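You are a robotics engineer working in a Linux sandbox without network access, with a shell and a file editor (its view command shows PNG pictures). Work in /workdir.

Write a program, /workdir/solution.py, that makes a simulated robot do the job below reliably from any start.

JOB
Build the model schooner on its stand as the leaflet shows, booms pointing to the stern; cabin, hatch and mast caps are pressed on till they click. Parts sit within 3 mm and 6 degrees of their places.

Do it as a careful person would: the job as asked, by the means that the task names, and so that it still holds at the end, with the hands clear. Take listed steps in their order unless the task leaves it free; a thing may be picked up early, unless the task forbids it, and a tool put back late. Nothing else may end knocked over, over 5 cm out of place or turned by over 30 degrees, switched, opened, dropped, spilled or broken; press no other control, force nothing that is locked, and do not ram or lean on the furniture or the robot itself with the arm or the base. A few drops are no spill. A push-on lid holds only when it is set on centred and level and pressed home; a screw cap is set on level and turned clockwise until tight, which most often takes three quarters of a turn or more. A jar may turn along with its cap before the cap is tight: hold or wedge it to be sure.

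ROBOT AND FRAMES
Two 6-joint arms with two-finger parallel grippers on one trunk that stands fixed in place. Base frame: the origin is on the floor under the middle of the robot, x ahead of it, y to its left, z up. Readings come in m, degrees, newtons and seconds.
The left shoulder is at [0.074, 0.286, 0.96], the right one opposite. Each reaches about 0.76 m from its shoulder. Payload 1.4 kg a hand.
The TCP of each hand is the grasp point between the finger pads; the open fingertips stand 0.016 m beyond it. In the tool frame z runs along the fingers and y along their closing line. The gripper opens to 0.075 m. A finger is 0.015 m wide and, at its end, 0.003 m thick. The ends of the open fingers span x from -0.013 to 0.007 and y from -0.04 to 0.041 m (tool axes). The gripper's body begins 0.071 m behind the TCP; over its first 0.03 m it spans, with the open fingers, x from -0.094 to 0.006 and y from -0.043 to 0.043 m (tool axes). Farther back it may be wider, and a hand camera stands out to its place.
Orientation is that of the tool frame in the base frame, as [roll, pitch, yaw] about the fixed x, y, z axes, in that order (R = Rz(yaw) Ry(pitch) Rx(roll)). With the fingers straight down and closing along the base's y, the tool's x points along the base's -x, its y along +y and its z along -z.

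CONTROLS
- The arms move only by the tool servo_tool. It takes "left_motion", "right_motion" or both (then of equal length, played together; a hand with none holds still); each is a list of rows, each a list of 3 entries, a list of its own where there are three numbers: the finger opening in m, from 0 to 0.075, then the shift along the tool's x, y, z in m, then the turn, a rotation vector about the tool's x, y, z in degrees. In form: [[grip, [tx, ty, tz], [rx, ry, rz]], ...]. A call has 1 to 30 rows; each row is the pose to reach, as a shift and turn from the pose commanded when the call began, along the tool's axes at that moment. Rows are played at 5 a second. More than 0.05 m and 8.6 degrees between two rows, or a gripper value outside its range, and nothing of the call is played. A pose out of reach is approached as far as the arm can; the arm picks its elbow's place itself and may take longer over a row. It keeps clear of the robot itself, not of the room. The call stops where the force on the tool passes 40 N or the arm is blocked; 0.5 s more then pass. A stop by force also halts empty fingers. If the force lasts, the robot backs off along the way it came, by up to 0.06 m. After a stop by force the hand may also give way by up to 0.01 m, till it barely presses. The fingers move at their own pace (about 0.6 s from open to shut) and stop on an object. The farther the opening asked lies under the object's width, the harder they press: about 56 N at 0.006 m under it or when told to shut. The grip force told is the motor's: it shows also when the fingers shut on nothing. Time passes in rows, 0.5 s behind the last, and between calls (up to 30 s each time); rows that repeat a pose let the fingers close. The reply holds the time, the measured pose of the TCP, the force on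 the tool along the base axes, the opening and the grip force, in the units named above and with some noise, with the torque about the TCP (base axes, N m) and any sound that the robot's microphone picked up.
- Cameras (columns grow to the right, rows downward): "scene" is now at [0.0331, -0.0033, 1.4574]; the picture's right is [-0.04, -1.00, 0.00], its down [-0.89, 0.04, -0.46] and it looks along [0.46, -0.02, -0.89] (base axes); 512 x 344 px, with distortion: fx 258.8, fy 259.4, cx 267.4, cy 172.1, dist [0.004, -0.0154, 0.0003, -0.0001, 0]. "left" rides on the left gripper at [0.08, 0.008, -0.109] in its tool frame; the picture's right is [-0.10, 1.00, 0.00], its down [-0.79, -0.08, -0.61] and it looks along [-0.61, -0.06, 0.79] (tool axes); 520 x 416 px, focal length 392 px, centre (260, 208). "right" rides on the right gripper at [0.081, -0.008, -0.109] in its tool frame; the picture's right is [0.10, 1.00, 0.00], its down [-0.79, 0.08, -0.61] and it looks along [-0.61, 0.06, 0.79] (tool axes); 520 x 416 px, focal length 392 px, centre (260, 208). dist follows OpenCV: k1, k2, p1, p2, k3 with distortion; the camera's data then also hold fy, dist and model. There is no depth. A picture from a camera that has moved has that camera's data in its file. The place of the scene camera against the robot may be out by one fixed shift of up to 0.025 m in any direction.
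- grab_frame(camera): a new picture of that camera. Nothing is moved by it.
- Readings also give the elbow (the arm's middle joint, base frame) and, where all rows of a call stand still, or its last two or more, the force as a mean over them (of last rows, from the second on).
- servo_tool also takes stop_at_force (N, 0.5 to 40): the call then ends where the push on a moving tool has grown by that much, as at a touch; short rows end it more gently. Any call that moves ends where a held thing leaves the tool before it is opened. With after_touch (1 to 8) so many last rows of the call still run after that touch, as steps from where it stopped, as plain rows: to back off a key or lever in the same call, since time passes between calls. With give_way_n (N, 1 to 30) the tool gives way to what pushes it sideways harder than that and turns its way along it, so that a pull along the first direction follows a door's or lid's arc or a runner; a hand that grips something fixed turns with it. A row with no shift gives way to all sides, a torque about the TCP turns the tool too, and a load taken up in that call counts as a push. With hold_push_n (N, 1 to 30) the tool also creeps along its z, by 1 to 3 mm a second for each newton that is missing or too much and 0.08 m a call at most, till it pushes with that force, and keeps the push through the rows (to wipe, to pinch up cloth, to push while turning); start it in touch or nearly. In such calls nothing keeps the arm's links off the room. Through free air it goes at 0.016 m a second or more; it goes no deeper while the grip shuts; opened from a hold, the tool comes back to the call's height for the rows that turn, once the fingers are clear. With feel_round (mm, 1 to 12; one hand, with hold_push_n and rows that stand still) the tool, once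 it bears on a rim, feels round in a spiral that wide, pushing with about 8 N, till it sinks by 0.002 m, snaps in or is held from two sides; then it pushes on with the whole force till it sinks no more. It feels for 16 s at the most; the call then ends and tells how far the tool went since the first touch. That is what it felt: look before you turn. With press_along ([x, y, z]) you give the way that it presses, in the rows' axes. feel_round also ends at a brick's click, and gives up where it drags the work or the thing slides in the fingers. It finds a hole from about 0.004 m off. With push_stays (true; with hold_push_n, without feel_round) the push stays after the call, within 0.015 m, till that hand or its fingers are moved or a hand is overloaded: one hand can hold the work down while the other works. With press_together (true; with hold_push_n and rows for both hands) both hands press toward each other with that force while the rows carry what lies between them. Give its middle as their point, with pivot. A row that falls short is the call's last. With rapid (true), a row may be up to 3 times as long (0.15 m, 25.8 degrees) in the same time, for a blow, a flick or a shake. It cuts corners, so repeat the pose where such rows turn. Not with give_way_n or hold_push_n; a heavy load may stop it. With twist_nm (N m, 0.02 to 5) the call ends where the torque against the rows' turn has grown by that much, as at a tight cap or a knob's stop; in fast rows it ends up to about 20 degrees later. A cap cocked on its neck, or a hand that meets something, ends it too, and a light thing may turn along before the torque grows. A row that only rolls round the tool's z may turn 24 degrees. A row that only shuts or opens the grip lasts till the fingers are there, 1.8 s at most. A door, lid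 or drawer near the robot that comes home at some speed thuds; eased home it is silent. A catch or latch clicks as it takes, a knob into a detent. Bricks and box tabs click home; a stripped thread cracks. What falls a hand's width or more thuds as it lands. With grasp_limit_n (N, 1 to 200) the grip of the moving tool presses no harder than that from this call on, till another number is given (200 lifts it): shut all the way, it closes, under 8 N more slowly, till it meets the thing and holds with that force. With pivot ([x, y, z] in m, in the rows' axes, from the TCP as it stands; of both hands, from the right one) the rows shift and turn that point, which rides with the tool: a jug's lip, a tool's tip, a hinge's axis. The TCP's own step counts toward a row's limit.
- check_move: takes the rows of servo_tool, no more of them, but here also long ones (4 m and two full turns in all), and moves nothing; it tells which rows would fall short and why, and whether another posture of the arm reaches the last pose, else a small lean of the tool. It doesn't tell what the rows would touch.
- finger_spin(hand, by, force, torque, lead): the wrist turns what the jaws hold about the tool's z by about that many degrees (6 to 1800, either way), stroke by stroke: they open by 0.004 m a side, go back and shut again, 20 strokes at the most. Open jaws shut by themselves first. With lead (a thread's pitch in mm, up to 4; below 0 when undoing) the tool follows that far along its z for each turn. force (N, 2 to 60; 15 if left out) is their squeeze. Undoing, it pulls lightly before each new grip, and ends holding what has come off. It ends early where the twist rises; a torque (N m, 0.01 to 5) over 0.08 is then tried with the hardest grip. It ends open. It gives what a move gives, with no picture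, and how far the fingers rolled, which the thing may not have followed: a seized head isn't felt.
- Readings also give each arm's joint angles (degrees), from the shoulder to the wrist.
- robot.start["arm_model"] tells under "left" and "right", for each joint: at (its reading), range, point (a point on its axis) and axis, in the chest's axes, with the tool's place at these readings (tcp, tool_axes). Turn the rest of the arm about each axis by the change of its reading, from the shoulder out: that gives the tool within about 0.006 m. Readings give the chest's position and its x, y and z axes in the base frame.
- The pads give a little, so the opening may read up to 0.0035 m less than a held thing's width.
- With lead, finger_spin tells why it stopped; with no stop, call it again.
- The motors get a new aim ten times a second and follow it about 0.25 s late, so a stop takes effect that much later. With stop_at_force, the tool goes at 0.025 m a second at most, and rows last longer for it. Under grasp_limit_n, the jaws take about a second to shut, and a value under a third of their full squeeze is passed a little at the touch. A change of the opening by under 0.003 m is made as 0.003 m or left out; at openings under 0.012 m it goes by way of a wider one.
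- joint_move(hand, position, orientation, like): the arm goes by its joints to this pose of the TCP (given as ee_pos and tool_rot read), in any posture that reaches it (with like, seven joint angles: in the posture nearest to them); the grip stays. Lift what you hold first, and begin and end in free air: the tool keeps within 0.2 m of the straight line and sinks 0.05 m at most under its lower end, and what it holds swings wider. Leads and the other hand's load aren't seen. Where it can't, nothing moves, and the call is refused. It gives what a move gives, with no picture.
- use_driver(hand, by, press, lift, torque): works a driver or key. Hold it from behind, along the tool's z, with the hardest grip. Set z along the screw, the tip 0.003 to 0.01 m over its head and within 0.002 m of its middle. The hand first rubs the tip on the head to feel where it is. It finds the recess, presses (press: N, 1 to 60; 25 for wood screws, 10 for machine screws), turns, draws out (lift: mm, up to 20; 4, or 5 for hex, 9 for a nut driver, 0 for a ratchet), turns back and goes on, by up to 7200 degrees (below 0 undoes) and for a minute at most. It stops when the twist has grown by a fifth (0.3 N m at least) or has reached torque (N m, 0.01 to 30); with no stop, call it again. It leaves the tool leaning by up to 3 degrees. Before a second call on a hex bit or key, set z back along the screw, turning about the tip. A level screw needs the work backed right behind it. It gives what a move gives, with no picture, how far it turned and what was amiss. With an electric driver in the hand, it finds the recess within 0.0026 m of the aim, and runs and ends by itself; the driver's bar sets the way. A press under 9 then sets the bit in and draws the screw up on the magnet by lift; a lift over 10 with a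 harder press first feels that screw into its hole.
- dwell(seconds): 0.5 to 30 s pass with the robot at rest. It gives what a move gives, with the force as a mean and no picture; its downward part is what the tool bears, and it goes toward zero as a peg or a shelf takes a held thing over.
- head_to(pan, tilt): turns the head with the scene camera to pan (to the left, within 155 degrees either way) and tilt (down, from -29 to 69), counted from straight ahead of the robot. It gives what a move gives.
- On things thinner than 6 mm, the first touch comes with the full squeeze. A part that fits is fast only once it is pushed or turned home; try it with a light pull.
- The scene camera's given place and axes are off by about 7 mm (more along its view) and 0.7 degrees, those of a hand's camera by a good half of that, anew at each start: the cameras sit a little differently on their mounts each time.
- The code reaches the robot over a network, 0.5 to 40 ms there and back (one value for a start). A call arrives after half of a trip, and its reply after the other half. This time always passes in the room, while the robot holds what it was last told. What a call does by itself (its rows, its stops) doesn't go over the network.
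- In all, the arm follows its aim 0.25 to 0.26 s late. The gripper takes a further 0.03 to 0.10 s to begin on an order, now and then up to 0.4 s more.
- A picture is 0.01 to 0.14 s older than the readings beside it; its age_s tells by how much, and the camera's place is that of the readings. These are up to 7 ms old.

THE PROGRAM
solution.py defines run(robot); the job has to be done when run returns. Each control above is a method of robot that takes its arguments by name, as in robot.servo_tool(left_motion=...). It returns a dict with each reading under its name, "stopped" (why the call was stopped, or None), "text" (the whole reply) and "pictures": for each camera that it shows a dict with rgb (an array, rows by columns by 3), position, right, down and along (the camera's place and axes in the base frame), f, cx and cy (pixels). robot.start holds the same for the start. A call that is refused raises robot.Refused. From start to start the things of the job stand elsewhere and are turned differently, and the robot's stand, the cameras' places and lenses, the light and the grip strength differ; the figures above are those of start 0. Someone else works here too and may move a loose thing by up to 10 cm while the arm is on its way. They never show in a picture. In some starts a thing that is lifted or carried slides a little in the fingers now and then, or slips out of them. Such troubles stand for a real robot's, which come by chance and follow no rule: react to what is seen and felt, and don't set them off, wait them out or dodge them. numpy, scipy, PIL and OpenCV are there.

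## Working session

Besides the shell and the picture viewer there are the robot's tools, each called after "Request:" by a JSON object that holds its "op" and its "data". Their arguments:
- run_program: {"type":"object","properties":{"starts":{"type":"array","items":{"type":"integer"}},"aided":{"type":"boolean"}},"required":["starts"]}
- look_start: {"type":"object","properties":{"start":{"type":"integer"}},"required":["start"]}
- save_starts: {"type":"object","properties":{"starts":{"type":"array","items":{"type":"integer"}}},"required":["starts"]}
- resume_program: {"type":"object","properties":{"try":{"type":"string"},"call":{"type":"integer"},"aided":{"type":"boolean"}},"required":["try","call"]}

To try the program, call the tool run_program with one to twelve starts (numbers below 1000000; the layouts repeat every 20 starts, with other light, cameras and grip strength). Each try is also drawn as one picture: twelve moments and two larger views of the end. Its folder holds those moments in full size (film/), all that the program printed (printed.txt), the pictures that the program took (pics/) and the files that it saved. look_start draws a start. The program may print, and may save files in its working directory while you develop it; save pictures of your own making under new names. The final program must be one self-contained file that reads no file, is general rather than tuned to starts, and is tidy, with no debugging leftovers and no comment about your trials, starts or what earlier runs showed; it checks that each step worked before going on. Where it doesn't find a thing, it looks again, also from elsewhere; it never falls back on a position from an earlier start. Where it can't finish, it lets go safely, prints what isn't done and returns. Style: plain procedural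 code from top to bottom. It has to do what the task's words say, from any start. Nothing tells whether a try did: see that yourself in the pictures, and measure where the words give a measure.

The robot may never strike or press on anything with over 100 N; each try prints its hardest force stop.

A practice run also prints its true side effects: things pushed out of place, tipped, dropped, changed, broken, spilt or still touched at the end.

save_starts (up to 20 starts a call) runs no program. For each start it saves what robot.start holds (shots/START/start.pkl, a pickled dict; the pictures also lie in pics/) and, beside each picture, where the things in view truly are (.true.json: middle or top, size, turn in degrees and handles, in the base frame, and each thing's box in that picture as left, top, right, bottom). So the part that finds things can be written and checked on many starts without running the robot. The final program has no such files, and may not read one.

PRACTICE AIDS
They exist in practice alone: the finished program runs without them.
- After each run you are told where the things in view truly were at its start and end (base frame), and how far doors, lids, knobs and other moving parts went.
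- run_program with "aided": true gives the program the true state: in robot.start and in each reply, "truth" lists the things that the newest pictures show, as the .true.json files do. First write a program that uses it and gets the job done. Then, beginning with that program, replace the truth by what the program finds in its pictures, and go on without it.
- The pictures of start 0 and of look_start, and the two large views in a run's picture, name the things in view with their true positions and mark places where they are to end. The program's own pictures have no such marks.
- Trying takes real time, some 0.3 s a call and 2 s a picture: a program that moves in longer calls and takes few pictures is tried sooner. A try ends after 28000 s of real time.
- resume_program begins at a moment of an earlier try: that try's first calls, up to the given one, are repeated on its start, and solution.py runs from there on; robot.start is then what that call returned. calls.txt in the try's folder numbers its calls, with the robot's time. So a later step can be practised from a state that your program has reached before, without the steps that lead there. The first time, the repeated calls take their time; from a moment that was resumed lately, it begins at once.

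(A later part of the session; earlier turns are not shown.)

```bash
cd /workdir; cat src/f_motion.py
```

```text
# ---------------------------------------------------------------- moving

RUN_UP = np.array([0.5, 0.7, 0.7, 0.9, 0.9, 0.9]) * DEG


def leeway(arm, q):
    """How far each joint is from its limit; the wrist also has to stay ahead of the shoulder."""
    reading, upper, lower = q - arm.errors[0], q[..., 1:2], q[..., 1:2] + q[..., 2:3]
    out = UPPER_ARM * np.sin(upper) + FOREARM[0] * np.cos(lower) + FOREARM[2] * np.sin(lower)
    return np.where(out > 0.08, np.minimum(reading - LOWEST, HIGHEST - reading), -1)


def reach(arm, tool):
    """The joint angles for this pose of the tool, or None."""
    q = joints_for(arm.parent.local, tool)
    return q if leeway(arm, q).min() > 0 else None


def joints_or_trouble(arm, tool):
    q = reach(arm, tool)
    if q is None:
        raise Trouble("out of the %s arm's reach" % arm.name)
    return q


def tool_at(arm, q):
    return link_poses(arm.parent.local, q)[6]


def load_of(arm):
    return next((thing for thing in world.things if thing.parent is arm), None)


def other_arm(arm):
    return world.arms[OTHER[arm.name]]


def obstacles_for(arm, without=(), other_at=None):
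    """All that this arm has to keep clear of, with the other arm where it is or in the given posture."""
    things = [thing for thing in world.things if not any(rides_on(thing, other) for other in (arm, *without))]
    return boxed([(placed(things), 0), (world.fixtures.values(), 0.004), (arm_bodies(other_arm(arm), other_at), 0.025)])


def boxed(groups):
    """Obstacles from groups of bodies, each group with a distance to keep on top."""
    bodies = [body for group, _ in groups for body in group]
    clouds = [carry(pose, shape.cloud) for shape, pose in bodies]
    return Record(bodies=bodies, clouds=clouds, pads=np.array([pad for group, pad in groups for _ in group]),
                  low=np.array([cloud.min(0) for cloud in clouds]), high=np.array([cloud.max(0) for cloud in clouds]))


def gap(bodies, obstacles, enough=0.05, floor=TABLE, hopeless=-3 * MM):
    """The least distance of these bodies from the table and the obstacles, up to what is enough."""
    least = enough
    for shape, pose in bodies:
        corners = carry(pose, shape.corners)
        low, high = corners.min(0), corners.max(0)
        least = min(least, low[2] - floor)
        apart = np.maximum(obstacles.low - high, low - obstacles.high).max(1) - obstacles.pads
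        for k in np.flatnonzero(apart < least):
            if least < hopeless:
                return least
            (other, other_pose), cloud, pad = obstacles.bodies[k], obstacles.clouds[k], obstacles.pads[k]
            near = cloud[(np.maximum(low - cloud, cloud - high) < max(least, 0) + pad).all(1)]
            if len(near):
                least = min(least, clearance(shape, (near - pose[:3, 3]) @ pose[:3, :3]).min() - pad)
            least = min(least, clearance(other, carry(inverse(other_pose) @ pose, shape.cloud)).min() - pad)
    return least


def moving_bodies(arm, q, opening=None):
    """The bodies of the arm and of its load at these joint angles."""
    bodies = arm_bodies(arm, q, opening)
    return bodies + [(thing.shape, bodies[2][1] @ thing.local) for thing in world.things if thing.parent is arm]


def span(one, two):
    return np.linalg.norm((one - two) * LEVERS, axis=-1)


def within_limits(arm, q):
    return np.clip(q, LOWEST + arm.errors[0] + DEG, HIGHEST + arm.errors[0] - DEG)


def tightened(corners, is_free):
    """The way with its needless corners left out and the others drawn in."""
    rest, corners = corners[1:], corners[:1]
    while rest:
        skip = next((n for n in range(len(rest) - 1, 0, -1) if is_free(corners[-1], rest[n])), 0)
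        corners, rest = corners + [rest[skip]], rest[skip + 1:]
    for share, k in itertools.product((0.6, 0.35, 0.2), range(1, len(corners) - 1)):
        before, corner, after = corners[k - 1:k + 2]
        chord = before + (after - before) * span(before, corner) / (span(before, corner) + span(corner, after))
        nearer = corner + share * (chord - corner)
        if is_free(before, nearer) and is_free(nearer, after):
            corners[k] = nearer
    return corners


def find_way(arm, goal):
    """Corner postures of a free way to the goal: two trees of postures grow from its ends till they meet."""
    obstacles, start, opening = obstacles_for(arm), arm.q, max(arm.opening, arm.width)
    limits = np.minimum(np.minimum(leeway(arm, start), leeway(arm, goal)), 0) - 1e-9
    ends = [(gap(moving_bodies(arm, end, opening), obstacles, hopeless=-1) - 2 * MM, end) for end in (start, goal)]

    def advance(a, b, margin):
        done, last = 0.0, a
        while done < span(a, b):
            q = a + (b - a) * done / span(a, b)
            needed = min(margin, *(room + 8 * margin * span(q, end) for room, end in ends))
            spare = gap(moving_bodies(arm, q, opening), obstacles, needed + 0.04, hopeless=needed) - needed
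            if spare < 0 or (leeway(arm, q) < limits).any():
                return last
            done, last = done + 0.6 * spare + 0.005, q
        return b

    def grow(tree, toward, margin):
        branch = tree[span(np.array([branch[-1] for branch in tree]), toward).argmin()]
        tip = advance(branch[-1], toward, margin)
        if tip is toward or span(tip, branch[-1]) > 0.01:
            tree.append(branch + [tip if tip is toward else 0.8 * tip + 0.2 * branch[-1]])
        return tip is toward

    for margin, rounds in ((0.022, 80), (0.013, 200), (0.005, 500)):
        trees = [[start]], [[goal]]
        for k in range(rounds):
            near, far = trees[k % 2], trees[1 - k % 2]
            if k < 11:
                aim = joints_for(arm.parent.local, shifted(tool_at(arm, near[0][0]), Z * 0.04 * ((k + 1) // 2)))
            else:
                tip = near[world.random.integers(len(near))][-1]
                aim = tip + world.random.uniform() * (PARKED - tip) * (0, 1, 1, 0.5, 0.5, 0) * (k % 3 > 0)
                aim = aim + world.random.normal(size=6) * world.random.uniform(0.02, 0.16) / np.sqrt(LEVERS)
            count = len(near)
            if k:
                grow(near, within_limits(arm, aim), margin)
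            if (len(near) > count or not k) and grow(far, near[-1][-1], margin):
                if margin < 0.01: log("  hard way", margin, k)  #D
                return tightened(trees[0][-1] + trees[1][-1][-2::-1], lambda a, b: advance(a, b, margin) is b)
    log("no way", [round(room * 1000) for room, _ in ends], start / DEG, goal / DEG)  #D
    raise Trouble("no free way for the %s arm" % arm.name)


def send(arm, aims):
    """Plays these poses, given as the robot reads them, as rows. Returns what was heard."""
    heard = ""
    for first in range(0, len(aims), 30):
        rows = [inverse(arm.command) @ aim for aim in aims[first:first + 30]]
        rows = [[arm.opening, row[:3, 3].tolist(), (turn_of(row[:3, :3]) / DEG).tolist()] for row in rows]
        reply = note_reply(world.robot.servo_tool(**{arm.name + "_motion": rows}))
        arm.command, heard = aims[first:first + 30][-1], heard + str(reply.get("heard") or "")
        if reply.get("heard"): log("  heard", reply["heard"])  #D
        if "out of reach" in reply["text"]:
            log("  short row", arm.q / DEG)  #D
            arm.synced = False
        if reply["stopped"]:
            arm.command, arm.synced = read_tool(reply, arm.name), False
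            raise Trouble("the %s arm was stopped: %s" % (arm.name, reply["stopped"]))
    return heard


def aim_for(arm, q, push):
    """What to ask of the joints so that they rest at q: ahead of it by their friction, by the load and by a push of the tool."""
    effects, torques = joint_effects(q)
    load, point = load_of(arm), Z * 0.016
    if load:
        point, push = carry(load.local, load.shape.centre), push + Z * sum(solid.weight for solid in load.shape.solids)
    extra = effects.T @ np.concatenate([push, np.cross(tool_at(arm, q)[:3, :3] @ point, push)])
    lead = np.where(arm.forward, 1, -1) * (FRICTION[0] + FRICTION[1] * abs(torques)) + arm.trim
    lead += extra * (1 / STIFFNESS + np.maximum(arm.errors[1], 0) * (norm(push) > 4))
    return np.clip(q - (arm.errors * error_terms(arm, q)).sum(0) + lead, LOWEST, HIGHEST)


def play(arm, path, pushes=(0, 0, 0)):
    """Follows a path of true joint angles, with a push for all of it or for each posture."""
    aims, last, asked = [], arm.q, joints_for(SHOULDERS[arm.name], arm.command)
    for q, push in zip(path, np.broadcast_to(pushes, (len(path), 3))):
        arm.forward, last = np.where(abs(q - last) > 0.02 * DEG, q > last, arm.forward), q
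        aim = aim_for(arm, q, push)
        step = joint_effects(aim)[0] @ (aim - asked)
        count = math.ceil(max(norm(step[:3]) / 0.042, norm(step[3:]) / (7.2 * DEG), 1))
        aims += [link_poses(SHOULDERS[arm.name], each)[6] for each in np.linspace(asked, aim, count + 1)[1:]]
        asked = aim
    return send(arm, aims)


def note_trim(arm, q):
    """Learns from where a slow move through free air has ended how the aim has to be trimmed."""
    arm.trim = np.clip(arm.trim + (q - arm.q) / (1.4 + 0.6 * arm.trims), -3 * DEG, 3 * DEG)
    arm.trims = min(arm.trims + 1, 3)


def sync(arm):
    """Makes the robot's commanded pose known again, by a move of the joints to where the arm is."""
    aim = link_poses(SHOULDERS[arm.name], aim_for(arm, arm.q, np.zeros(3)))[6]
    angles = Rotation.from_matrix(aim[:3, :3]).as_euler("xyz", degrees=True)
    try:
        note_reply(world.robot.joint_move(hand=arm.name, position=aim[:3, 3].tolist(), orientation=angles.tolist()))
        arm.command, arm.synced = aim, True
    except world.robot.Refused:
        log("  sync refused")  #D
        arm.synced = False


def travel(arm, goal):
    """Goes to a posture by a free way; the other arm is parked if it is in the way."""
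    other = boxed([(arm_bodies(other_arm(arm)), 0.025)])
    if goal is not PARKED and not load_of(other_arm(arm)):
        if min(gap(moving_bodies(arm, q), other, floor=0) for q in np.linspace(goal, arm.q, 5)[:-1]) < 0.02:
            park(other_arm(arm))
    arm.trim, arm.trims = np.zeros(6), 0
    if not arm.synced:
        sync(arm)
    corners, path = find_way(arm, goal), []
    for a, b in zip(corners, corners[1:]):
        tools = [tool_at(arm, q) for q in np.linspace(a, b, 6)]
        steps = [step_between(one, two) for one, two in zip(tools, tools[1:])]
        count = math.ceil(5 * max(max(norm(step[:3]) / 0.035, norm(step[3:]) / (6 * DEG)) for step in steps) + 1e-6)
        path += [*np.linspace(a, b, count + 1)[1:], b]
    play(arm, path)
    if span(arm.q, goal) > 0.025:
        arm.synced = False
        raise Trouble("the %s arm didn't get where it was sent" % arm.name)


def park(arm):
    if abs(arm.q - PARKED).max() > 5 * DEG:
        travel(arm, PARKED)


def glide(arm, goal, pace=0.01, push=(0, 0, 0)):
    """Moves the tool straight to the goal, by that far a row. Returns the joint angles that it should end with."""
    start = pose_of(arm)
    step = step_between(start, goal)
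    count = math.ceil(max(norm(step[:3]) / pace, norm(step[3:]) / (4 * DEG), 1))
    path = [joints_for(arm.parent.local, nudged(start, step * min(1, k / count))) for k in range(1, count + 2)]
    play(arm, path, push)
    return path[-1]


def run_in(arm, goal, back):
    """Comes to the goal from a little way back, so that each joint always runs in from the same side."""
    q = joints_or_trouble(arm, goal)
    run = joints_for(arm.parent.local, shifted(goal, back)) - q
    run = np.maximum(abs(run), RUN_UP) * np.where(run > -0.02 * DEG, 1, -1)
    run *= min(1, *((leeway(arm, q) + 3 * DEG) / abs(run)), 5 * DEG / abs(run).max())
    play(arm, [q + run * share for share in (0.7, 1, 1, 0.6, 0.3, 0.15, 0.06, 0, 0)])
    note_trim(arm, q)


def set_opening(arm, opening):
    arm.opening = opening
    send(arm, [arm.command] * 2)


# ---------------------------------------------------------------- choosing where to look from

def view_postures(arm, target, distance, count, tilt):
    """Postures in which the camera looks past the fingertips at the target, from about that distance."""
    mount = arm.camera.local
    for _ in range(count):
        yaw, pitch, roll, far, up, side = world.random.uniform(-1, 1, 6)
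        axes = turn(Z * yaw * np.pi) @ turn(Y * (pitch + 0.3) * -tilt * DEG) @ turn(X * roll * tilt * 0.7 * DEG) @ DOWN
        sight = mount[:3, :3] @ unit((0.12 * side, -0.2 + 0.1 * up, 1))
        q = reach(arm, frame(target - axes @ (mount[:3, 3] + sight * distance * (1 + 0.12 * far)), axes))
        if q is not None and leeway(arm, q).min() > 3 * DEG:
            yield q


def view_from(arm, q, without=()):
    """What the arm's camera would have before it in this posture."""
    blockers = placed(thing for thing in world.things if not rides_on(thing, arm) and thing not in without)
    own = moving_bodies(arm, q, OPEN)
    return Record(pose=own[2][1] @ arm.camera.local, focal=392, centre=np.array([260, 208]), size=np.array([520, 416]),
                  blockers=blockers + own[:3] + own[8:] + arm_bodies(other_arm(arm)))


def first_free(arm, postures, avoid=()):
    """The first of these postures that leaves the open hand plenty of room, or None."""
    obstacles = [obstacles_for(arm, other_at=None if load_of(other_arm(arm)) else PARKED), boxed([([PLATFORM, *avoid], 0.02)])]
    return next((q for q in postures if all(gap(moving_bodies(arm, q, OPEN), each) > 0.018 for each in obstacles)), None)


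def best_view(arm, things, target, distance, earlier=(), avoid=()):
    """A free posture from which the things show well near the target, from another side than the earlier places, or None."""
    scored = []
    for q in itertools.islice(view_postures(arm, target, distance, 2000, 65), 100):
        amounts = []
        for thing in things:
            view, pose = view_from(arm, q, [thing]), pose_of(thing)
            edges = visible_edges(thing.shape, pose, view)
            amounts.append(edges.weights @ np.exp(-np.linalg.norm(carry(pose, thing.shape.points[edges.index]) - target, axis=1) / 0.06))
        sight = view.pose[:3, 3] - target
        fresh = min([1] + [0.1 + norm(np.cross(unit(sight), unit(place - target))) for place in earlier])
        scored.append((np.prod(amounts) ** (1 / len(things)) * fresh / norm(sight) / (1 + 0.3 * span(q, arm.q)), len(scored), q))
    return first_free(arm, [q for score, _, q in sorted(scored, reverse=True) if score > 0], avoid)


def go_to_see(things, target, distance, earlier=(), avoid=(), arms=None):
    """Brings the camera of an empty hand to where it shows these things. Returns that arm, or None."""
    arms = arms or sorted(world.arms.values(), key=lambda arm: norm(arm.parent.local[:3, 3] - target))
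    for factor, arm in itertools.product((1, 1.35, 1.8), arms):
        posture = None if load_of(arm) else best_view(arm, things, target, distance * factor, earlier, avoid)
        if posture is not None:
            arm.opening = OPEN
            travel(arm, posture)
            return arm
    return None
```

```bash
cd /workdir; cat src/g_find.py
```

```text
# ---------------------------------------------------------------- finding things

BIG = ("stand", "red plank", "blue plank", "yellow plank", "tray", "deck", "keel", "leaflet", "white plank")
FLAT = (*PLANKS, "tray", "stand")
FACING = ("tray", "leaflet")
LOOK_ALIKES = ("cask", "helm", "cap")
AREA = np.array([(0.14, -0.72), (0.96, 0.72)])


def plan_view(eye, pitch):
    """A view from this place straight down on the whole table, with that much of it to a pixel."""
    view = Record(pose=frame(eye, np.diag([1, -1, -1])), focal=(eye[2] - TABLE) / pitch, blockers=[], pitch=pitch,
                  centre=np.array([eye[0] - AREA[0, 0], AREA[1, 1] - eye[1]]) / pitch, size=(np.ptp(AREA, axis=0) / pitch).astype(int))
    view.places = on_level(view, np.dstack(np.meshgrid(*map(np.arange, view.size))), TABLE)
    return view


MAP = plan_view(Z * 1000, 2 * MM)


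def paint(image, view, points, value):
    """Fills the outline of these points in an image of the view."""
    points = points[(points - view.pose[:3, 3]) @ view.pose[:3, 2] > 0.015]
    if len(points):
        cv2.fillConvexPoly(image, cv2.convexHull(project(view, points).round().astype(np.int32)), value)
    return image


def flat_tops():
    """The corners and the colour of each known top that a part may lie on, the lowest first."""
    tops = [(carry(pose_of(thing), thing.shape.solids[0].points), thing.shape.solids[0].colour) for thing in world.things if thing.name in FLAT]
    return sorted(tops, key=lambda top: top[0][:, 2].max())


def ground_map():
    heights = np.full(MAP.size[::-1], TABLE, np.float32)
    for corners, _ in flat_tops():
        paint(heights, MAP, corners, corners[:, 2].max())
    return np.dstack([MAP.places[..., :2], heights])


def coverage(view, places):
    """How well a hand's view shows each of these places, from 0 to 1."""
    free = np.ones(view.size[::-1], np.float32)
    free[[0, -1]] = free[:, [0, -1]] = 0
    for shape, pose in view.blockers:
        for solid in shape.solids[any(shape is SHAPES[name] for name in FLAT):]:
            paint(free, view, carry(pose, solid.points if shape.solids[1:] else shape.cloud), 0)
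    rays = view.pose[:3, 3] - places
    distance = np.linalg.norm(rays, axis=-1)
    return (pixels_at(cv2.erode(free, np.ones((7, 7))), project(view, places))
            * np.clip((0.7 - distance) / 0.35, 0, 1) * np.clip((rays[..., 2] / distance - 0.35) / 0.35, 0, 1))


def colour_heat(views, name):
    """For each cell of the map, how much a spot of the part's colours stands out there in these views."""
    shape = SHAPES[name]
    colours = np.array([solid.colour for solid in shape.solids])[shape.skin[:, 6].astype(int)]
    colours = [colour for colour in set(colours) if np.mean(colours == colour) > 0.15]
    places = ground_map() + Z * (0.04 if name == "large gaff" else 0.009)
    under = [(cv2.dilate(paint(np.zeros(MAP.size[::-1]), MAP, corners, 3), np.ones((9, 9))), colour) for corners, colour in flat_tops()]
    total, ground, weight = np.zeros((3, *MAP.size[::-1]), np.float32)
    for view in views:
        shown = coverage(view, places)
        cells = shown > 0
        pixels = pixels_at(view.image, project(view, places))[cells]
        own = sum(likeness(pixels, colour) for colour in colours)
        rest = likeness(pixels, "table") + likeness(pixels, "pale wood")
        for mask, colour in under:
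            rest[mask[cells] > 0] += 3 * likeness(pixels[mask[cells] > 0], colour)
        total[cells] += shown[cells] * own / (own + rest + 0.02)
        ground[cells] += shown[cells] * rest / (own + rest + 0.02)
        weight += shown
    width = np.sort(np.ptp(shape.corners, axis=0))[1].clip(0, 0.03) / MAP.pitch
    spot, round_it, on_table = (cv2.GaussianBlur(values, (0, 0), blur) / (cv2.GaussianBlur(weight, (0, 0), blur) + 0.3)
                                for values, blur in ((total, 0.3 * width), (total, 1.5 * width), (ground, 12)))
    return (spot - round_it) * np.clip(2 * on_table, 0.3, 1)


def yaws_for(name, count):
    yaws = wrap(np.arange(count) * 2 * np.pi / count)
    return yaws[abs(yaws) < 40 * DEG] if name in FACING else yaws


def outline_heat(view, name):
    """For each cell of the map, how well a big thing that stands there, turned in the best way, goes with the view."""
    shape, level = SHAPES[name], plan_view(view.pose[:3, 3], 3 * MM)
    pixels = project(view, level.places)
    shown = cv2.erode(np.float32(((pixels > 0) & (pixels < view.size)).all(2)), np.ones((5, 5)))
    image, half = pixels_at(view.image, pixels), int(1.6 * shape.radius / level.pitch) + 2
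    for other, pose in view.blockers:
        if other is not SHAPES["tray"] and other is not SHAPES["leaflet"]:
            paint(shown, level, carry(pose, other.solids[0].points), 0)
    field = np.dstack([edge_field(image, 1.2), colour_share(image, shape.solids[0].colour)]) * cv2.erode(shown, np.ones((4, 4)))[..., None]
    field = np.pad(field, ((half, half), (half, half), (0, 0)))
    place = on_level(level, np.argwhere(shown).mean(0)[::-1], TABLE) if shown.any() else level.places[0, 0]
    wide, heat = Record(**vars(level) | dict(centre=level.centre + 1000, size=level.size + 2000)), 0
    for yaw in yaws_for(name, 90):
        pose, kernel = resting(name, turn(Z * yaw), place), np.zeros((2 * half + 1, 2 * half + 1, 4), np.float32)
        edges, skin = visible_edges(shape, pose, wide), visible_skin(shape, pose, wide)[0]
        (u, v), (x, y) = (np.clip(p - project(wide, place) + half + 0.5, 0, 2 * half).astype(int).T for p in (edges.pixels, skin))
        a, b = edges.normals.T
        np.add.at(kernel[..., :3], (v, u), ([a * a - 0.3, 2 * a * b, b * b - 0.3] * edges.weights).T / (edges.weights.sum() + 1))
        np.add.at(kernel[..., 3], (y, x), 0.2 / max(len(skin), 1))
        heat = np.maximum(heat, cv2.matchTemplate(field, kernel, cv2.TM_CCORR))
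    return pixels_at(heat, project(level, MAP.places))


def peaks_in(heat, count, apart):
    """The places of the highest peaks of a map."""
    places = []
    while len(places) < count and heat.max() > 0.04:
        places.append(MAP.places[tuple(peak_of(heat)[::-1])])
        cv2.circle(heat, peak_of(heat), int(apart / MAP.pitch), 0, -1)
    return places


def grounds_near(place, name):
    """The levels that a part may rest on at this place."""
    u, v = project(MAP, place).astype(int)
    return [TABLE] if name in BIG else np.unique(ground_map()[max(v - 4, 0):v + 5, max(u - 4, 0):u + 5, 2].round(3))


def likely_poses(view, name, place, within):
    """The resting poses near a place whose edges and colours go best with the view."""
    shape, bare, found = SHAPES[name], Record(**vars(view) | dict(blockers=[])), []
    scale = view.focal / norm(view.pose[:3, 3] - place)
    reach, blur = int(within * scale) + 2, max(1.2, shape.radius * scale / 45)
    squares = windows(edge_field(view.image, blur), reach)
    shares = {colour: windows(colour_share(view.image, colour) - 0.4, reach) for colour in {solid.colour for solid in shape.solids}}
    for rest, ground in itertools.product(rests_of(name), grounds_near(place, name)):
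        count = 1 if name in ROUND and abs(rest[2, 2]) > 0.999 else int(np.clip(2 * shape.radius * scale / blur, 24, 72))
        merits, poses = [], []
        for yaw in yaws_for(name, count):
            pose = resting(name, turn(Z * yaw) @ rest, np.array([*place[:2], ground]))
            edges, (pixels, colours) = visible_edges(shape, pose, bare), visible_skin(shape, pose, bare)
            skip, middle = 1 + len(pixels) // 50, carry(pose, shape.centre)
            (u, v), colours = pixels[::skip].round().astype(int).T, colours[::skip]
            scores = edge_scores(squares, edges) - 0.12 * edges.weights.sum() + 0.2 * skip * sum(
                shares[colour][v[colours == colour], u[colours == colour]].sum((0, 1)) for colour in set(colours))
            merits.append(scores.max())
            poses.append(shifted(pose, on_level(view, project(view, middle) + peak_of(scores) - reach, middle[2]) - middle))
        tops = np.flatnonzero((merits >= np.roll(merits, 1)) & (merits >= np.roll(merits, -1)))
        found += [(merits[k], poses[k]) for k in sorted(tops, key=merits.__getitem__)[-2:]]
    return [pose for _, pose in sorted(found, key=lambda each: -each[0])[:8]]


def sunk_by(points, things):
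    """How deep these points are in the things or in the table."""
    return -min([points[:, 2].min() - TABLE] + [clearance(shape, carry(inverse(pose), points)).min() for shape, pose in placed(things)])


def is_taken(name, pose):
    """Whether a known thing is in this place already."""
    core = carry(pose, (SHAPES[name].skin[:, :3] + SHAPES[name].centre) / 2)
    return sunk_by(core, [thing for thing in world.things if name in BIG or thing.name not in FLAT]) > MM


def sightings(view, name, place, within):
    """Fits of a thing of this name near a place, the best first."""
    shape, doubt = SHAPES[name], spread((3, 3, 1 + 9 * (view.camera is world.head)), (0.7, 0.7, 6))
    fits = [rate(fit_shape(shape, pose, view, doubt, (3, 2, 2)), shape, view) for pose in likely_poses(view, name, place, within)]
    return sorted(fits, key=lambda fit: -fit.merit)


def candidates(views, name, wanted):
    """Fits of what looks most like a thing of this name in the wanted cells of the map, the best first."""
    fits, radius = [], SHAPES[name].radius
    for view in views:
        view.blockers = view.robot + placed(world.things)
    if name in BIG:
        for view in views:
            for place in peaks_in(outline_heat(view, name) * wanted, 3, 0.04):
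                fits += sightings(view, name, place, 0.012)[:1]
    else:
        for place in peaks_in(colour_heat(views, name) * wanted, 6, np.clip(1.3 * radius, 0.015, 0.03)):
            shown = {view: coverage(view, place[None, None] + Z * 0.02).item() for view in views}
            seen = [fit for view in sorted(views, key=shown.get)[-2:] if shown[view] > 0.3 * max(shown.values())
                    for fit in sightings(view, name, place, 0.008 + 0.5 * radius)[:1]]
            if seen:
                fits.append(max(seen, key=lambda fit: fit.merit))
                fits[-1].score = np.mean([fit.score for fit in seen]) - 0.1 * (len(seen) < 2)
    return sorted((fit for fit in fits if fit.score > 0.45 and not is_taken(name, fit.pose)), key=lambda fit: -fit.score)


def joint_fit(name, pose, views, leaning):
    """The pose near this one that suits all the views; a leaning thing may be tilted and raised."""
    shape, slack = SHAPES[name], spread(0.5, 0.5)
    doubt, guess = spread((3, 3, 4 if leaning else 0.5), (12, 12, 8) if leaning else (1.5, 1.5, 8)), pose
    for reaches in ((5, 3), (3, 2)):
        parts = [evidence(fit_shape(shape, pose, view, doubt, reaches), pose, slack) for view in views]
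        information = np.linalg.inv(doubt) + sum(part[0] for part in parts)
        pose = nudged(pose, np.linalg.solve(information, sum(part[1] for part in parts) + np.linalg.solve(doubt, step_between(pose, guess))))
    fits = [rate(fit_shape(shape, pose, view, slack, (2,)), shape, view) for view in views]
    support, score, merit, count = np.mean([(fit.support, fit.score, fit.merit, fit.count) for fit in fits], 0)
    unlikely = 0.04 * leaning + 25 * max(0, sunk_by(carry(pose, shape.cloud), world.things) - 1.2 * MM)
    return Record(name=name, pose=pose, doubt=np.linalg.inv(information) + slack, support=support, score=score, merit=merit - unlikely * count)


def inspect(name, pose):
    """Looks closely, from two sides, at what seems to be a thing in this pose, and takes note of what it is."""
    probe, views = Record(shape=SHAPES[name], local=pose, parent=None), []
    middle = middle_of(probe)
    for _ in range(2):
        arm = go_to_see([probe], middle, 0.18 + 1.2 * probe.shape.radius, [view.pose[:3, 3] for view in views], placed([probe]))
        views += [look(arm)] if arm else []
    names = [other for other in (LOOK_ALIKES if name in LOOK_ALIKES else [name]) if is_missing(other)]
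    fits = [joint_fit(other, fit.pose, views, leaning) for other in names for view in views
            for fit in sightings(view, other, middle, 0.015)[:5] for leaning in (False, True)[:1 + (other not in FACING + ("stand",))]]
    fits = sorted((fit for fit in fits if not is_taken(fit.name, fit.pose)), key=lambda fit: -fit.merit)
    say_fits(name, pose, fits, views)  #D
    if fits and fits[0].score > 0.6 and fits[0].support > 0.33:
        back = inverse(views[-1].pose)
        thing = add_thing(fits[0].name, back @ fits[0].pose, both(back[:3, :3]) @ fits[0].doubt @ both(back[:3, :3]).T, views[-1].camera)
        attach(thing, None)
        thing.depth = max([0] + [place.depth for place in tray_stations(thing.name) if norm(step_between(pose_of(place), pose_of(thing))[:3]) < 0.004])


def is_missing(name):
    return len(named(name)) < 1 + (name in ROUND)


def survey(wanted, most):
    """Pictures from the hands that together show the wanted cells of the map."""
    places, need, views = ground_map()[::12, ::12], wanted[::12, ::12].astype(float), []
    for arm in world.arms.values():
        reachable = np.linalg.norm(places - arm.parent.local[:3, 3], axis=2) < 0.8
        own, postures = need * reachable * (places[..., 1] * SIDE[arm.name] > -0.08), []
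        while not load_of(arm) and len(postures) < most and own.sum() > 0.08 * wanted[::12, ::12].sum() / most + 1:
            targets = world.random.choice(places.reshape(-1, 3), 30, p=own.ravel() / own.sum())
            options = [q for target in targets for q in itertools.islice(view_postures(arm, target, 0.37, 40, 40), 2)]
            posture = first_free(arm, sorted(options, key=lambda q: -(coverage(view_from(arm, q), places) * own).sum()))
            if posture is None:
                break
            left = 1 - 0.8 * coverage(view_from(arm, posture), places)
            own, need, postures = own * left, need * left, postures + [posture]
        while postures:
            arm.opening = OPEN
            travel(arm, postures.pop(span(np.array(postures), arm.q).argmin()))
            views.append(look(arm))
            say("survey", None, views[-1])  #D
    return views


def cells_near(things, distance):
    """The cells of the map within that distance of the area that these things span."""
    inside = paint(np.zeros(MAP.size[::-1], np.uint8), MAP, np.vstack([carry(pose, shape.corners) for shape, pose in placed(things)]), 1)
    return cv2.distanceTransform(1 - inside, cv2.DIST_L2, 5) * MAP.pitch <= distance


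def find(names, views, wanted):
    """Finds the missing things of these names among what the views show of the wanted cells."""
    for name in names:
        for fit in candidates(views, name, wanted) if views and is_missing(name) else ():
            if is_missing(name) and not is_taken(name, fit.pose):
                inspect(name, fit.pose)
```

```bash
cd /workdir; cat src/h_plan.py
```

```text
# ---------------------------------------------------------------- planning grips and the stations on a part's way

def plank_grips(name):
    """Planks are gripped across their top edges, best near the middle."""
    (_, (stern, length, beam), thickness, _, _) = PLANKS[name]
    return [(Y, beam * width, (stern + along * length, 0, thickness - 0.5), (span * length, 0, 0), cost)
            for along, span, width, cost in ((0.46, 0.13, 1, 0), (0.22, 0.06, 0.97, 1.5), (0.68, 0.05, 0.96, 1.5), (0.08, 0.06, 0.85, 3))]


def sleeve_grips():
    return [(turn(Z * angle * DEG) @ Y, 13.7, (0, 0, 42), (0, 0, 34), abs(angle) / 40) for angle in (0, -25, 25, -45, 45)]


GRIPS = {name: plank_grips(name) for name in PLANKS} | {  # closing axis, width, middle and half sizes of the gripped patch, cost
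    "stand": [(turn(Z * angle * DEG) @ Y, 5.5, (0, 0, 65), (0, 0, 38), abs(angle) / 100) for angle in range(-75, 91, 15)],
    "cabin": [(Y, 33.5, (0, 0, 10), (10, 0, 7.8), 0), (X, 37.8, (0, 0, 10), (0, 10, 7.8), 0.1), (Z, 17.8, (0, 0, 8.9), (15, 14, 0), 0.3)],
    "hatch": [(Y, 31.3, (0, 0, 7), (9, 0, 5.8), 0), (X, 27.5, (0, 0, 7), (0, 9, 5.8), 0), (Z, 12.8, (0, 0, 6.4), (12, 13, 0), 0.3)],
    "bowsprit": [(Y, 10.1, (0, 0, 5), (12, 0, 5), 0), (Y, 9.5, (34, 0, 5), (18, 0, 5), 1), (Z, 9.9, (31, 0, 5), (24, 3, 0), 0.5),
                 (X, 68, (22, 0, 5), (0, 3, 5), 1.5)],
    "cask": [(Y, 13.7, (0, 0, 8.5), (0, 0, 5), 0)],
    "helm": [(Y, 10.8, (0, 0, 8), (5.4, 0, 8), 0), (X, 14, (-1.6, 0, 9), (0, 5, 7), 0.6)],
    "mast": [(Y, 7.5, (0, 0, 85), (0, 0, 40), 0)],
    "jib": [(Y, 10.8, (0, 0, 13), (5.4, 0, 12), 0), (X, 10.8, (0, 0, 12), (0, 5.4, 11), 0.2), (Y, 2.2, (-4, 0, 52), (20, 0, 18), 0.5)],
    "small gaff": sleeve_grips(), "large gaff": sleeve_grips(),
    "cap": [(Y, 14.6, (0, 0, 6), (0, 0, 5.5), 0)],
}
GRIP_SETS = {}
FINGER_CORNERS = np.unique(FINGERS[1].corners, axis=0)
ROOMY, SLACK, HOVER, TRANSFER = 0.005, 0.008, 0.015, 3.0


def spins_of(name):
    """The turns about its own axis that leave a part looking the same."""
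    count = 24 if name in ROUND else 2 if name in ("cabin", "hatch") else 1
    return np.array([frame(axes=turn(Z * 2 * np.pi * k / count)) for k in range(count)])


def grip_family(shape, axis, width, middle, halves, count):
    """Tool poses that pinch this patch and keep clear of the rest of the part, with how much they touch and where."""
    random = np.random.default_rng(2)
    patch = box(*(np.linspace(m - h, m + h, min(int(1.4 * h), 30) + 1) for m, h in zip(middle, halves))) * MM
    along = Rotation.from_rotvec(np.outer(random.uniform(0, 2 * np.pi, count), axis)).apply(unit(np.cross(axis, (3, 5, 8))))
    across = np.outer(random.choice((-1, 1), count), axis)
    poses = np.tile(np.eye(4), (count, 1, 1))
    poses[:, :3, :3] = np.stack([np.cross(across, along), across, along], -1)
    on_pad = np.column_stack([random.uniform(-5, 6, count), np.zeros(count), 15.5 - 13 * random.random(count) ** 1.5]) * MM
    poses[:, :3, 3] = random.choice(patch, count) - (poses[:, :3, :3] @ on_pad[..., None])[..., 0]
    x, _, z = np.moveaxis((patch - poses[:, None, :3, 3]) @ poses[:, :3, :3], -1, 0) / MM
    touch = np.clip([(16 - z) / 4, (z + 11) / 4, (7 - x) / 2, (x + 5 + 0.3 * (16 - z)) / 2], 0, 1).prod(0) + 1e-9
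    points = (shape.cloud[::2] - poses[:, None, :3, 3]) @ poses[:, :3, :3]
    free = np.array([clearance(PALM, each).min() > MM for each in points])
    points[..., 1] = abs(points[..., 1]) - (width + 3) * MM / 2
    free &= [clearance(FINGERS[1], each[each[:, 1] > -MM]).min(initial=1) >= MM for each in points]
    shares = touch.sum(1) / np.percentile(touch.sum(1), 80)
    keep = free & (shares > 0.15)
    return poses[keep], shares[keep], (touch @ patch / touch.sum(1, keepdims=True))[keep]


def grips_of(name):
    """Many poses of the tool on a part, each with its width, the lines that the pads align, and a cost."""
    if name not in GRIP_SETS:
        shape, rows = SHAPES[name], []
        for axis, width, middle, halves, cost in GRIPS[name]:
            count = int((2000 if name in ROUND else 7000) / len(GRIPS[name]) ** 0.6)
            for pose, share, contact in zip(*grip_family(shape, axis, width, middle, halves, count)):
                off_centre = norm(np.cross(contact - shape.centre * (name in PLANKS, 0, 1), axis))
                rows.append((pose, width * MM, np.array(halves) > 0, cost + 3 * max(0, 1 - share) ** 2 + off_centre / 0.08))
        GRIP_SETS[name] = Record(**dict(zip(("poses", "widths", "lines", "costs"), map(np.array, zip(*rows)))))
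    return GRIP_SETS[name]


def station(local, parent=None, depth=0.0, cost=0.0, final=False):
    """A place for a part: on a flat top, or that deep in or on something."""
    return Record(local=local, parent=parent, depth=depth, cost=cost, final=final)


def strain(arm, tools):
    """A cost for coming near the joints' limits."""
    spare = leeway(arm, joints_for(arm.parent.local, tools))
    return np.where(spare.min(-1) > DEG, (np.maximum(0, 1 - spare / (20 * DEG)) ** 2).sum(-1), np.inf)


def rough_costs(arm, tools, widths, depth, obstacles, least):
    """The cost of each tool pose from the arm's reach and from how near the hand's corners come to things."""
    costs = np.maximum(strain(arm, tools), strain(arm, tools + np.outer(np.eye(4)[2] * (depth + HOVER if depth else 0.004), np.eye(4)[3])))
    index = np.flatnonzero(np.isfinite(costs))
    finger = FINGER_CORNERS + Y * (widths[index, None, None] + SLACK) / 2
    body = np.tile(np.vstack([PALM.corners, CAMERA_STALK[arm.name].corners]), (len(index), 1, 1))
    points = np.hstack([finger, finger * (1, -1, 1), body]) @ tools[index, :3, :3].transpose(0, 2, 1) + tools[index, None, :3, 3]
    room = points[..., 2] - TABLE
    for (shape, pose), low, high in zip(obstacles.bodies, obstacles.low, obstacles.high):
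        if len(index) and (np.maximum(low - tools[0, :3, 3], tools[0, :3, 3] - high) < 0.2).all():
            near = ((points > low - ROOMY) & (points < high + ROOMY)).all(2) & (room.min(1, keepdims=True) > least)
            room[near] = np.minimum(room[near], clearance(shape, carry(inverse(pose), points[near])))
    tips, rest = room[:, :2 * len(FINGER_CORNERS)].min(1), room[:, 2 * len(FINGER_CORNERS):].min(1)
    costs[index] += np.where((tips > 1.6 * least) & (rest > 3 * least), 0.3 * (1 + tools[index, 2, 2]) + 2.5 * np.maximum(0, 1 - tips / 0.005) ** 2
                             + np.maximum(0, 1 - rest / 0.02) ** 2, np.inf)
    return costs


def room_at(arm, tool, opening, obstacles, enough=ROOMY):
    q = reach(arm, tool)
    return -1 if q is None else gap(arm_bodies(arm, q, opening), obstacles, enough, floor=0)


def examine(arm, shape, pose, tool, width, depth, obstacles, least=MM, slack=SLACK):
    """Whether a grip is free at a station: the least room that it has, and the way out for the empty hand."""
    itself, opening = boxed([([(shape, pose)], 0)]), min(OPEN, width + slack)
    room = room_at(arm, tool, opening, obstacles)
    for height in np.arange(depth + HOVER, 0, -0.03) if depth else ():
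        room = room if room < least else min(room, room_at(arm, shifted(tool, Z * height), width, obstacles))
    for way in (-tool[:3, 2], unit(Z - tool[:3, 2]), Z) if room >= least else ():
        rooms = [room]
        for length in np.arange(0.012, 0.13, 0.012):
            out = shifted(tool, way * length)
            own = room_at(arm, out, opening, itself, 0.012)
            rooms.append(room_at(arm, out, opening, obstacles) if own > least else -1)
            if rooms[-1] < least:
                break
            if length > 0.03 and own >= 0.012:
                return Record(room=min(rooms), out=way * length)
    return None


def cheapest_route(costs, stations, legs):
    """The cheapest chain of up to that many transfers from the first station to a final one."""
    values, tables = np.array([0 if each.final else np.inf for each in stations]), []
    for _ in range(legs):
        arrivals = costs + (values + [each.cost for each in stations])[:, None]
        arrivals[0] = np.inf
        totals = costs + arrivals.min(0) + TRANSFER
        tables.append((totals.argmin(1), arrivals))
        values = np.where([each.final for each in stations], 0, totals.min(1))
    route, here = [], 0
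    for choices, arrivals in tables[::-1]:
        if np.isfinite(values[0]) and not stations[here].final:
            route.append((here, choices[here], arrivals[:, choices[here]].argmin()))
            here = route[-1][2]
    return values[0], route


def plan_route(thing, stations, legs, worst=np.inf):
    """The first transfer of the best route over these stations, or None. Grips are checked only as they are chosen."""
    grips, spins, arms = grips_of(thing.name), spins_of(thing.name), list(world.arms.values())
    held = thing.parent in arms
    if held:
        own = dict(poses=inverse(thing.local), widths=thing.width, lines=grips.lines[0], costs=0)
        grips = Record(**{key: np.concatenate([[value], getattr(grips, key)[:None if legs > 1 else 0]]) for key, value in own.items()})
    count, checked = len(grips.poses), {}
    needed = np.where(held & (np.arange(count) == 0), 0, MM)
    obstacles = [obstacles_for(arm, [thing], PARKED) for arm in arms]
    poses = np.array([pose_of(each) @ spins for each in stations])
    costs = np.array([[np.hstack([rough_costs(arm, pose @ grips.poses, grips.widths, each.depth, around, MM * (not held)) + grips.costs / 2
                                  for arm, around in zip(arms, obstacles)]) for pose in spun] for spun, each in zip(poses, stations)])
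    if held:
        costs[0] = np.inf
        costs[0, 0, arms.index(thing.parent) * count] = 0
        checked[0, 0, arms.index(thing.parent) * count] = None
    least = costs.min(1)
    for _ in range(1500):
        value, route = cheapest_route(least, stations, legs)
        if not value < worst:
            return None
        keys = [(n, costs[n, :, column].argmin(), column) for start, column, end in route for n in (start, end)]
        if all(key in checked for key in keys):
            hand, index = divmod(keys[0][2], count)
            return Record(arm=arms[hand], grip=grips.poses[index], width=grips.widths[index], lines=grips.lines[index], value=value,
                          spins=[spins[key[1]] for key in keys[:2]], to=stations[route[0][2]], legs=len(route),
                          outs=[checked[key] and checked[key].out for key in keys[:2]])
        for n, spin, column in set(keys) - set(checked):
            hand, index = divmod(column, count)
            pose, grip = poses[n, spin], grips.poses[index]
            found = checked[n, spin, column] = examine(arms[hand], thing.shape, pose, pose @ grip, grips.widths[index],
                                                       stations[n].depth, obstacles[hand], needed[index])
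            costs[n, spin, column] += 0.6 * (1 - found.room / ROOMY) ** 2 if found else np.inf
            if not found:
                alike = abs((grips.poses - grip)[:, :3] * (1, 1, 1, 25)).max((1, 2)) < 0.17
                costs[n, spin, hand * count + np.flatnonzero(alike)] += 0.15
            least[n] = costs[n].min(0)
    return None


HULL = make_shape([(np.vstack([box((-134, 100), (-42, 42), (0, 100)), box((168,), (-3, 3), (0, 100))]), "black")], step=6)


def named(name):
    return [thing for thing in world.things if thing.name == name]


def is_loose(thing):
    return thing.name not in ("tray", "leaflet") and not any(thing is part for part in world.fitted.values())


def apart(one, two, enough):
    """The distance between two (shape, pose) pairs, up to what is enough."""
    return gap([one], boxed([([two], 0)]), enough, floor=0)


def in_the_yard(name, pose, site):
    """Whether a thing lying there is in the way of the ship, or too near it to be picked up."""
    margin = 0.014 if name in PLANKS else 0.04
    return apart((SHAPES[name], pose), (SHAPES["stand"] if name in ("keel", "red plank") else HULL, site), margin) < margin


def free_stations(thing, count, final=False):
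    """Places on the table and on the tray, clear of other things, where the part can be put down."""
    tray, shape, found = named("tray")[0], thing.shape, []
    others = [other for other in world.things if other is not thing and other is not tray]
    obstacles, tray_body = boxed([(placed(others), 0), (world.fixtures, 0.03)]), placed([tray])[0]
    pits = carry(tray_body[1], np.array([(*hole[:2], 0) for hole in TRAY_HOLES + [(-65, -70)] + [seat[1] for seat in TRAY_SEATS]]) * MM)
    rests = [rest for rest in rests_of(thing.name) if thing.name != "cask" or rest[2, 2] < 0.9]
    for _ in range(40 * count):
        x, y, yaw = world.random.uniform((0.2, -0.55, 0), (0.56, 0.5, 2 * np.pi))
        pose = resting(thing.name, turn(Z * yaw) @ rests[len(found) % len(rests)], np.array([x, y, TABLE]))
        points = carry(pose, shape.cloud)
        if (points[:, :2] @ world.table[:, :2].T + world.table[:, 2]).max() > 0 or in_the_yard(thing.name, pose, world.site):
            continue
        if clearance(tray.shape, carry(inverse(tray_body[1]), points * (1, 1, 0) + Z * (TABLE + 0.012))).max() < -0.008:
            pose = shifted(pose, Z * (TRAY_TOP - TABLE))
            room = np.linalg.norm(points[:, None, :2] - pits[:, :2], axis=2).min() + 0.008
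        else:
            room = apart((shape, pose), tray_body, 0.05)
        room = min(room, gap([(shape, pose)], obstacles, 0.05, floor=0))
        if room > (0.016 if thing.name in PLANKS else 0.025):
            found.append(station(pose, cost=max(0, 1 - room / 0.05) * 2, final=final))
            if len(found) == count:
                break
    return found


def seat_stations(seat):
    """The seat, and for a part that can sit there turned wrongly, those ways as stations on its way."""
    name, base, place, depth, _ = SEATS[seat]
    turns = (0, 90, 180, 270) if name in ("helm", "bowsprit", "jib") else (0, -50, 50) if "gaff" in name else (0,)
    stations = [station(frame(np.array(place) * MM, turn(Z * angle * DEG)), world.fitted[base], depth * MM, 1.5 * (angle != 0), angle == 0)
                for angle in turns]
    around = boxed([(placed(part for key, part in world.fitted.items() if key not in (base, seat)), 0)])
    return [each for each in stations if each.final or gap([(SHAPES[name], shifted(pose_of(each), Z * 0.003))], around, 0.003) >= 0.003]


def route_to(thing, stations):
    """The first transfer toward a final one of these stations: straight there if that is easy, else by way of others."""
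    start = [station(pose_of(thing), depth=thing.depth)]
    direct = plan_route(thing, start + [each for each in stations if each.final], 1)
    if direct and direct.value < 2.2 * TRANSFER:
        return direct
    for count in (24, 80):
        roundabout = plan_route(thing, start + stations + free_stations(thing, count), 3, direct.value - 1 if direct else np.inf)
        if roundabout or direct:
            return roundabout or direct
```

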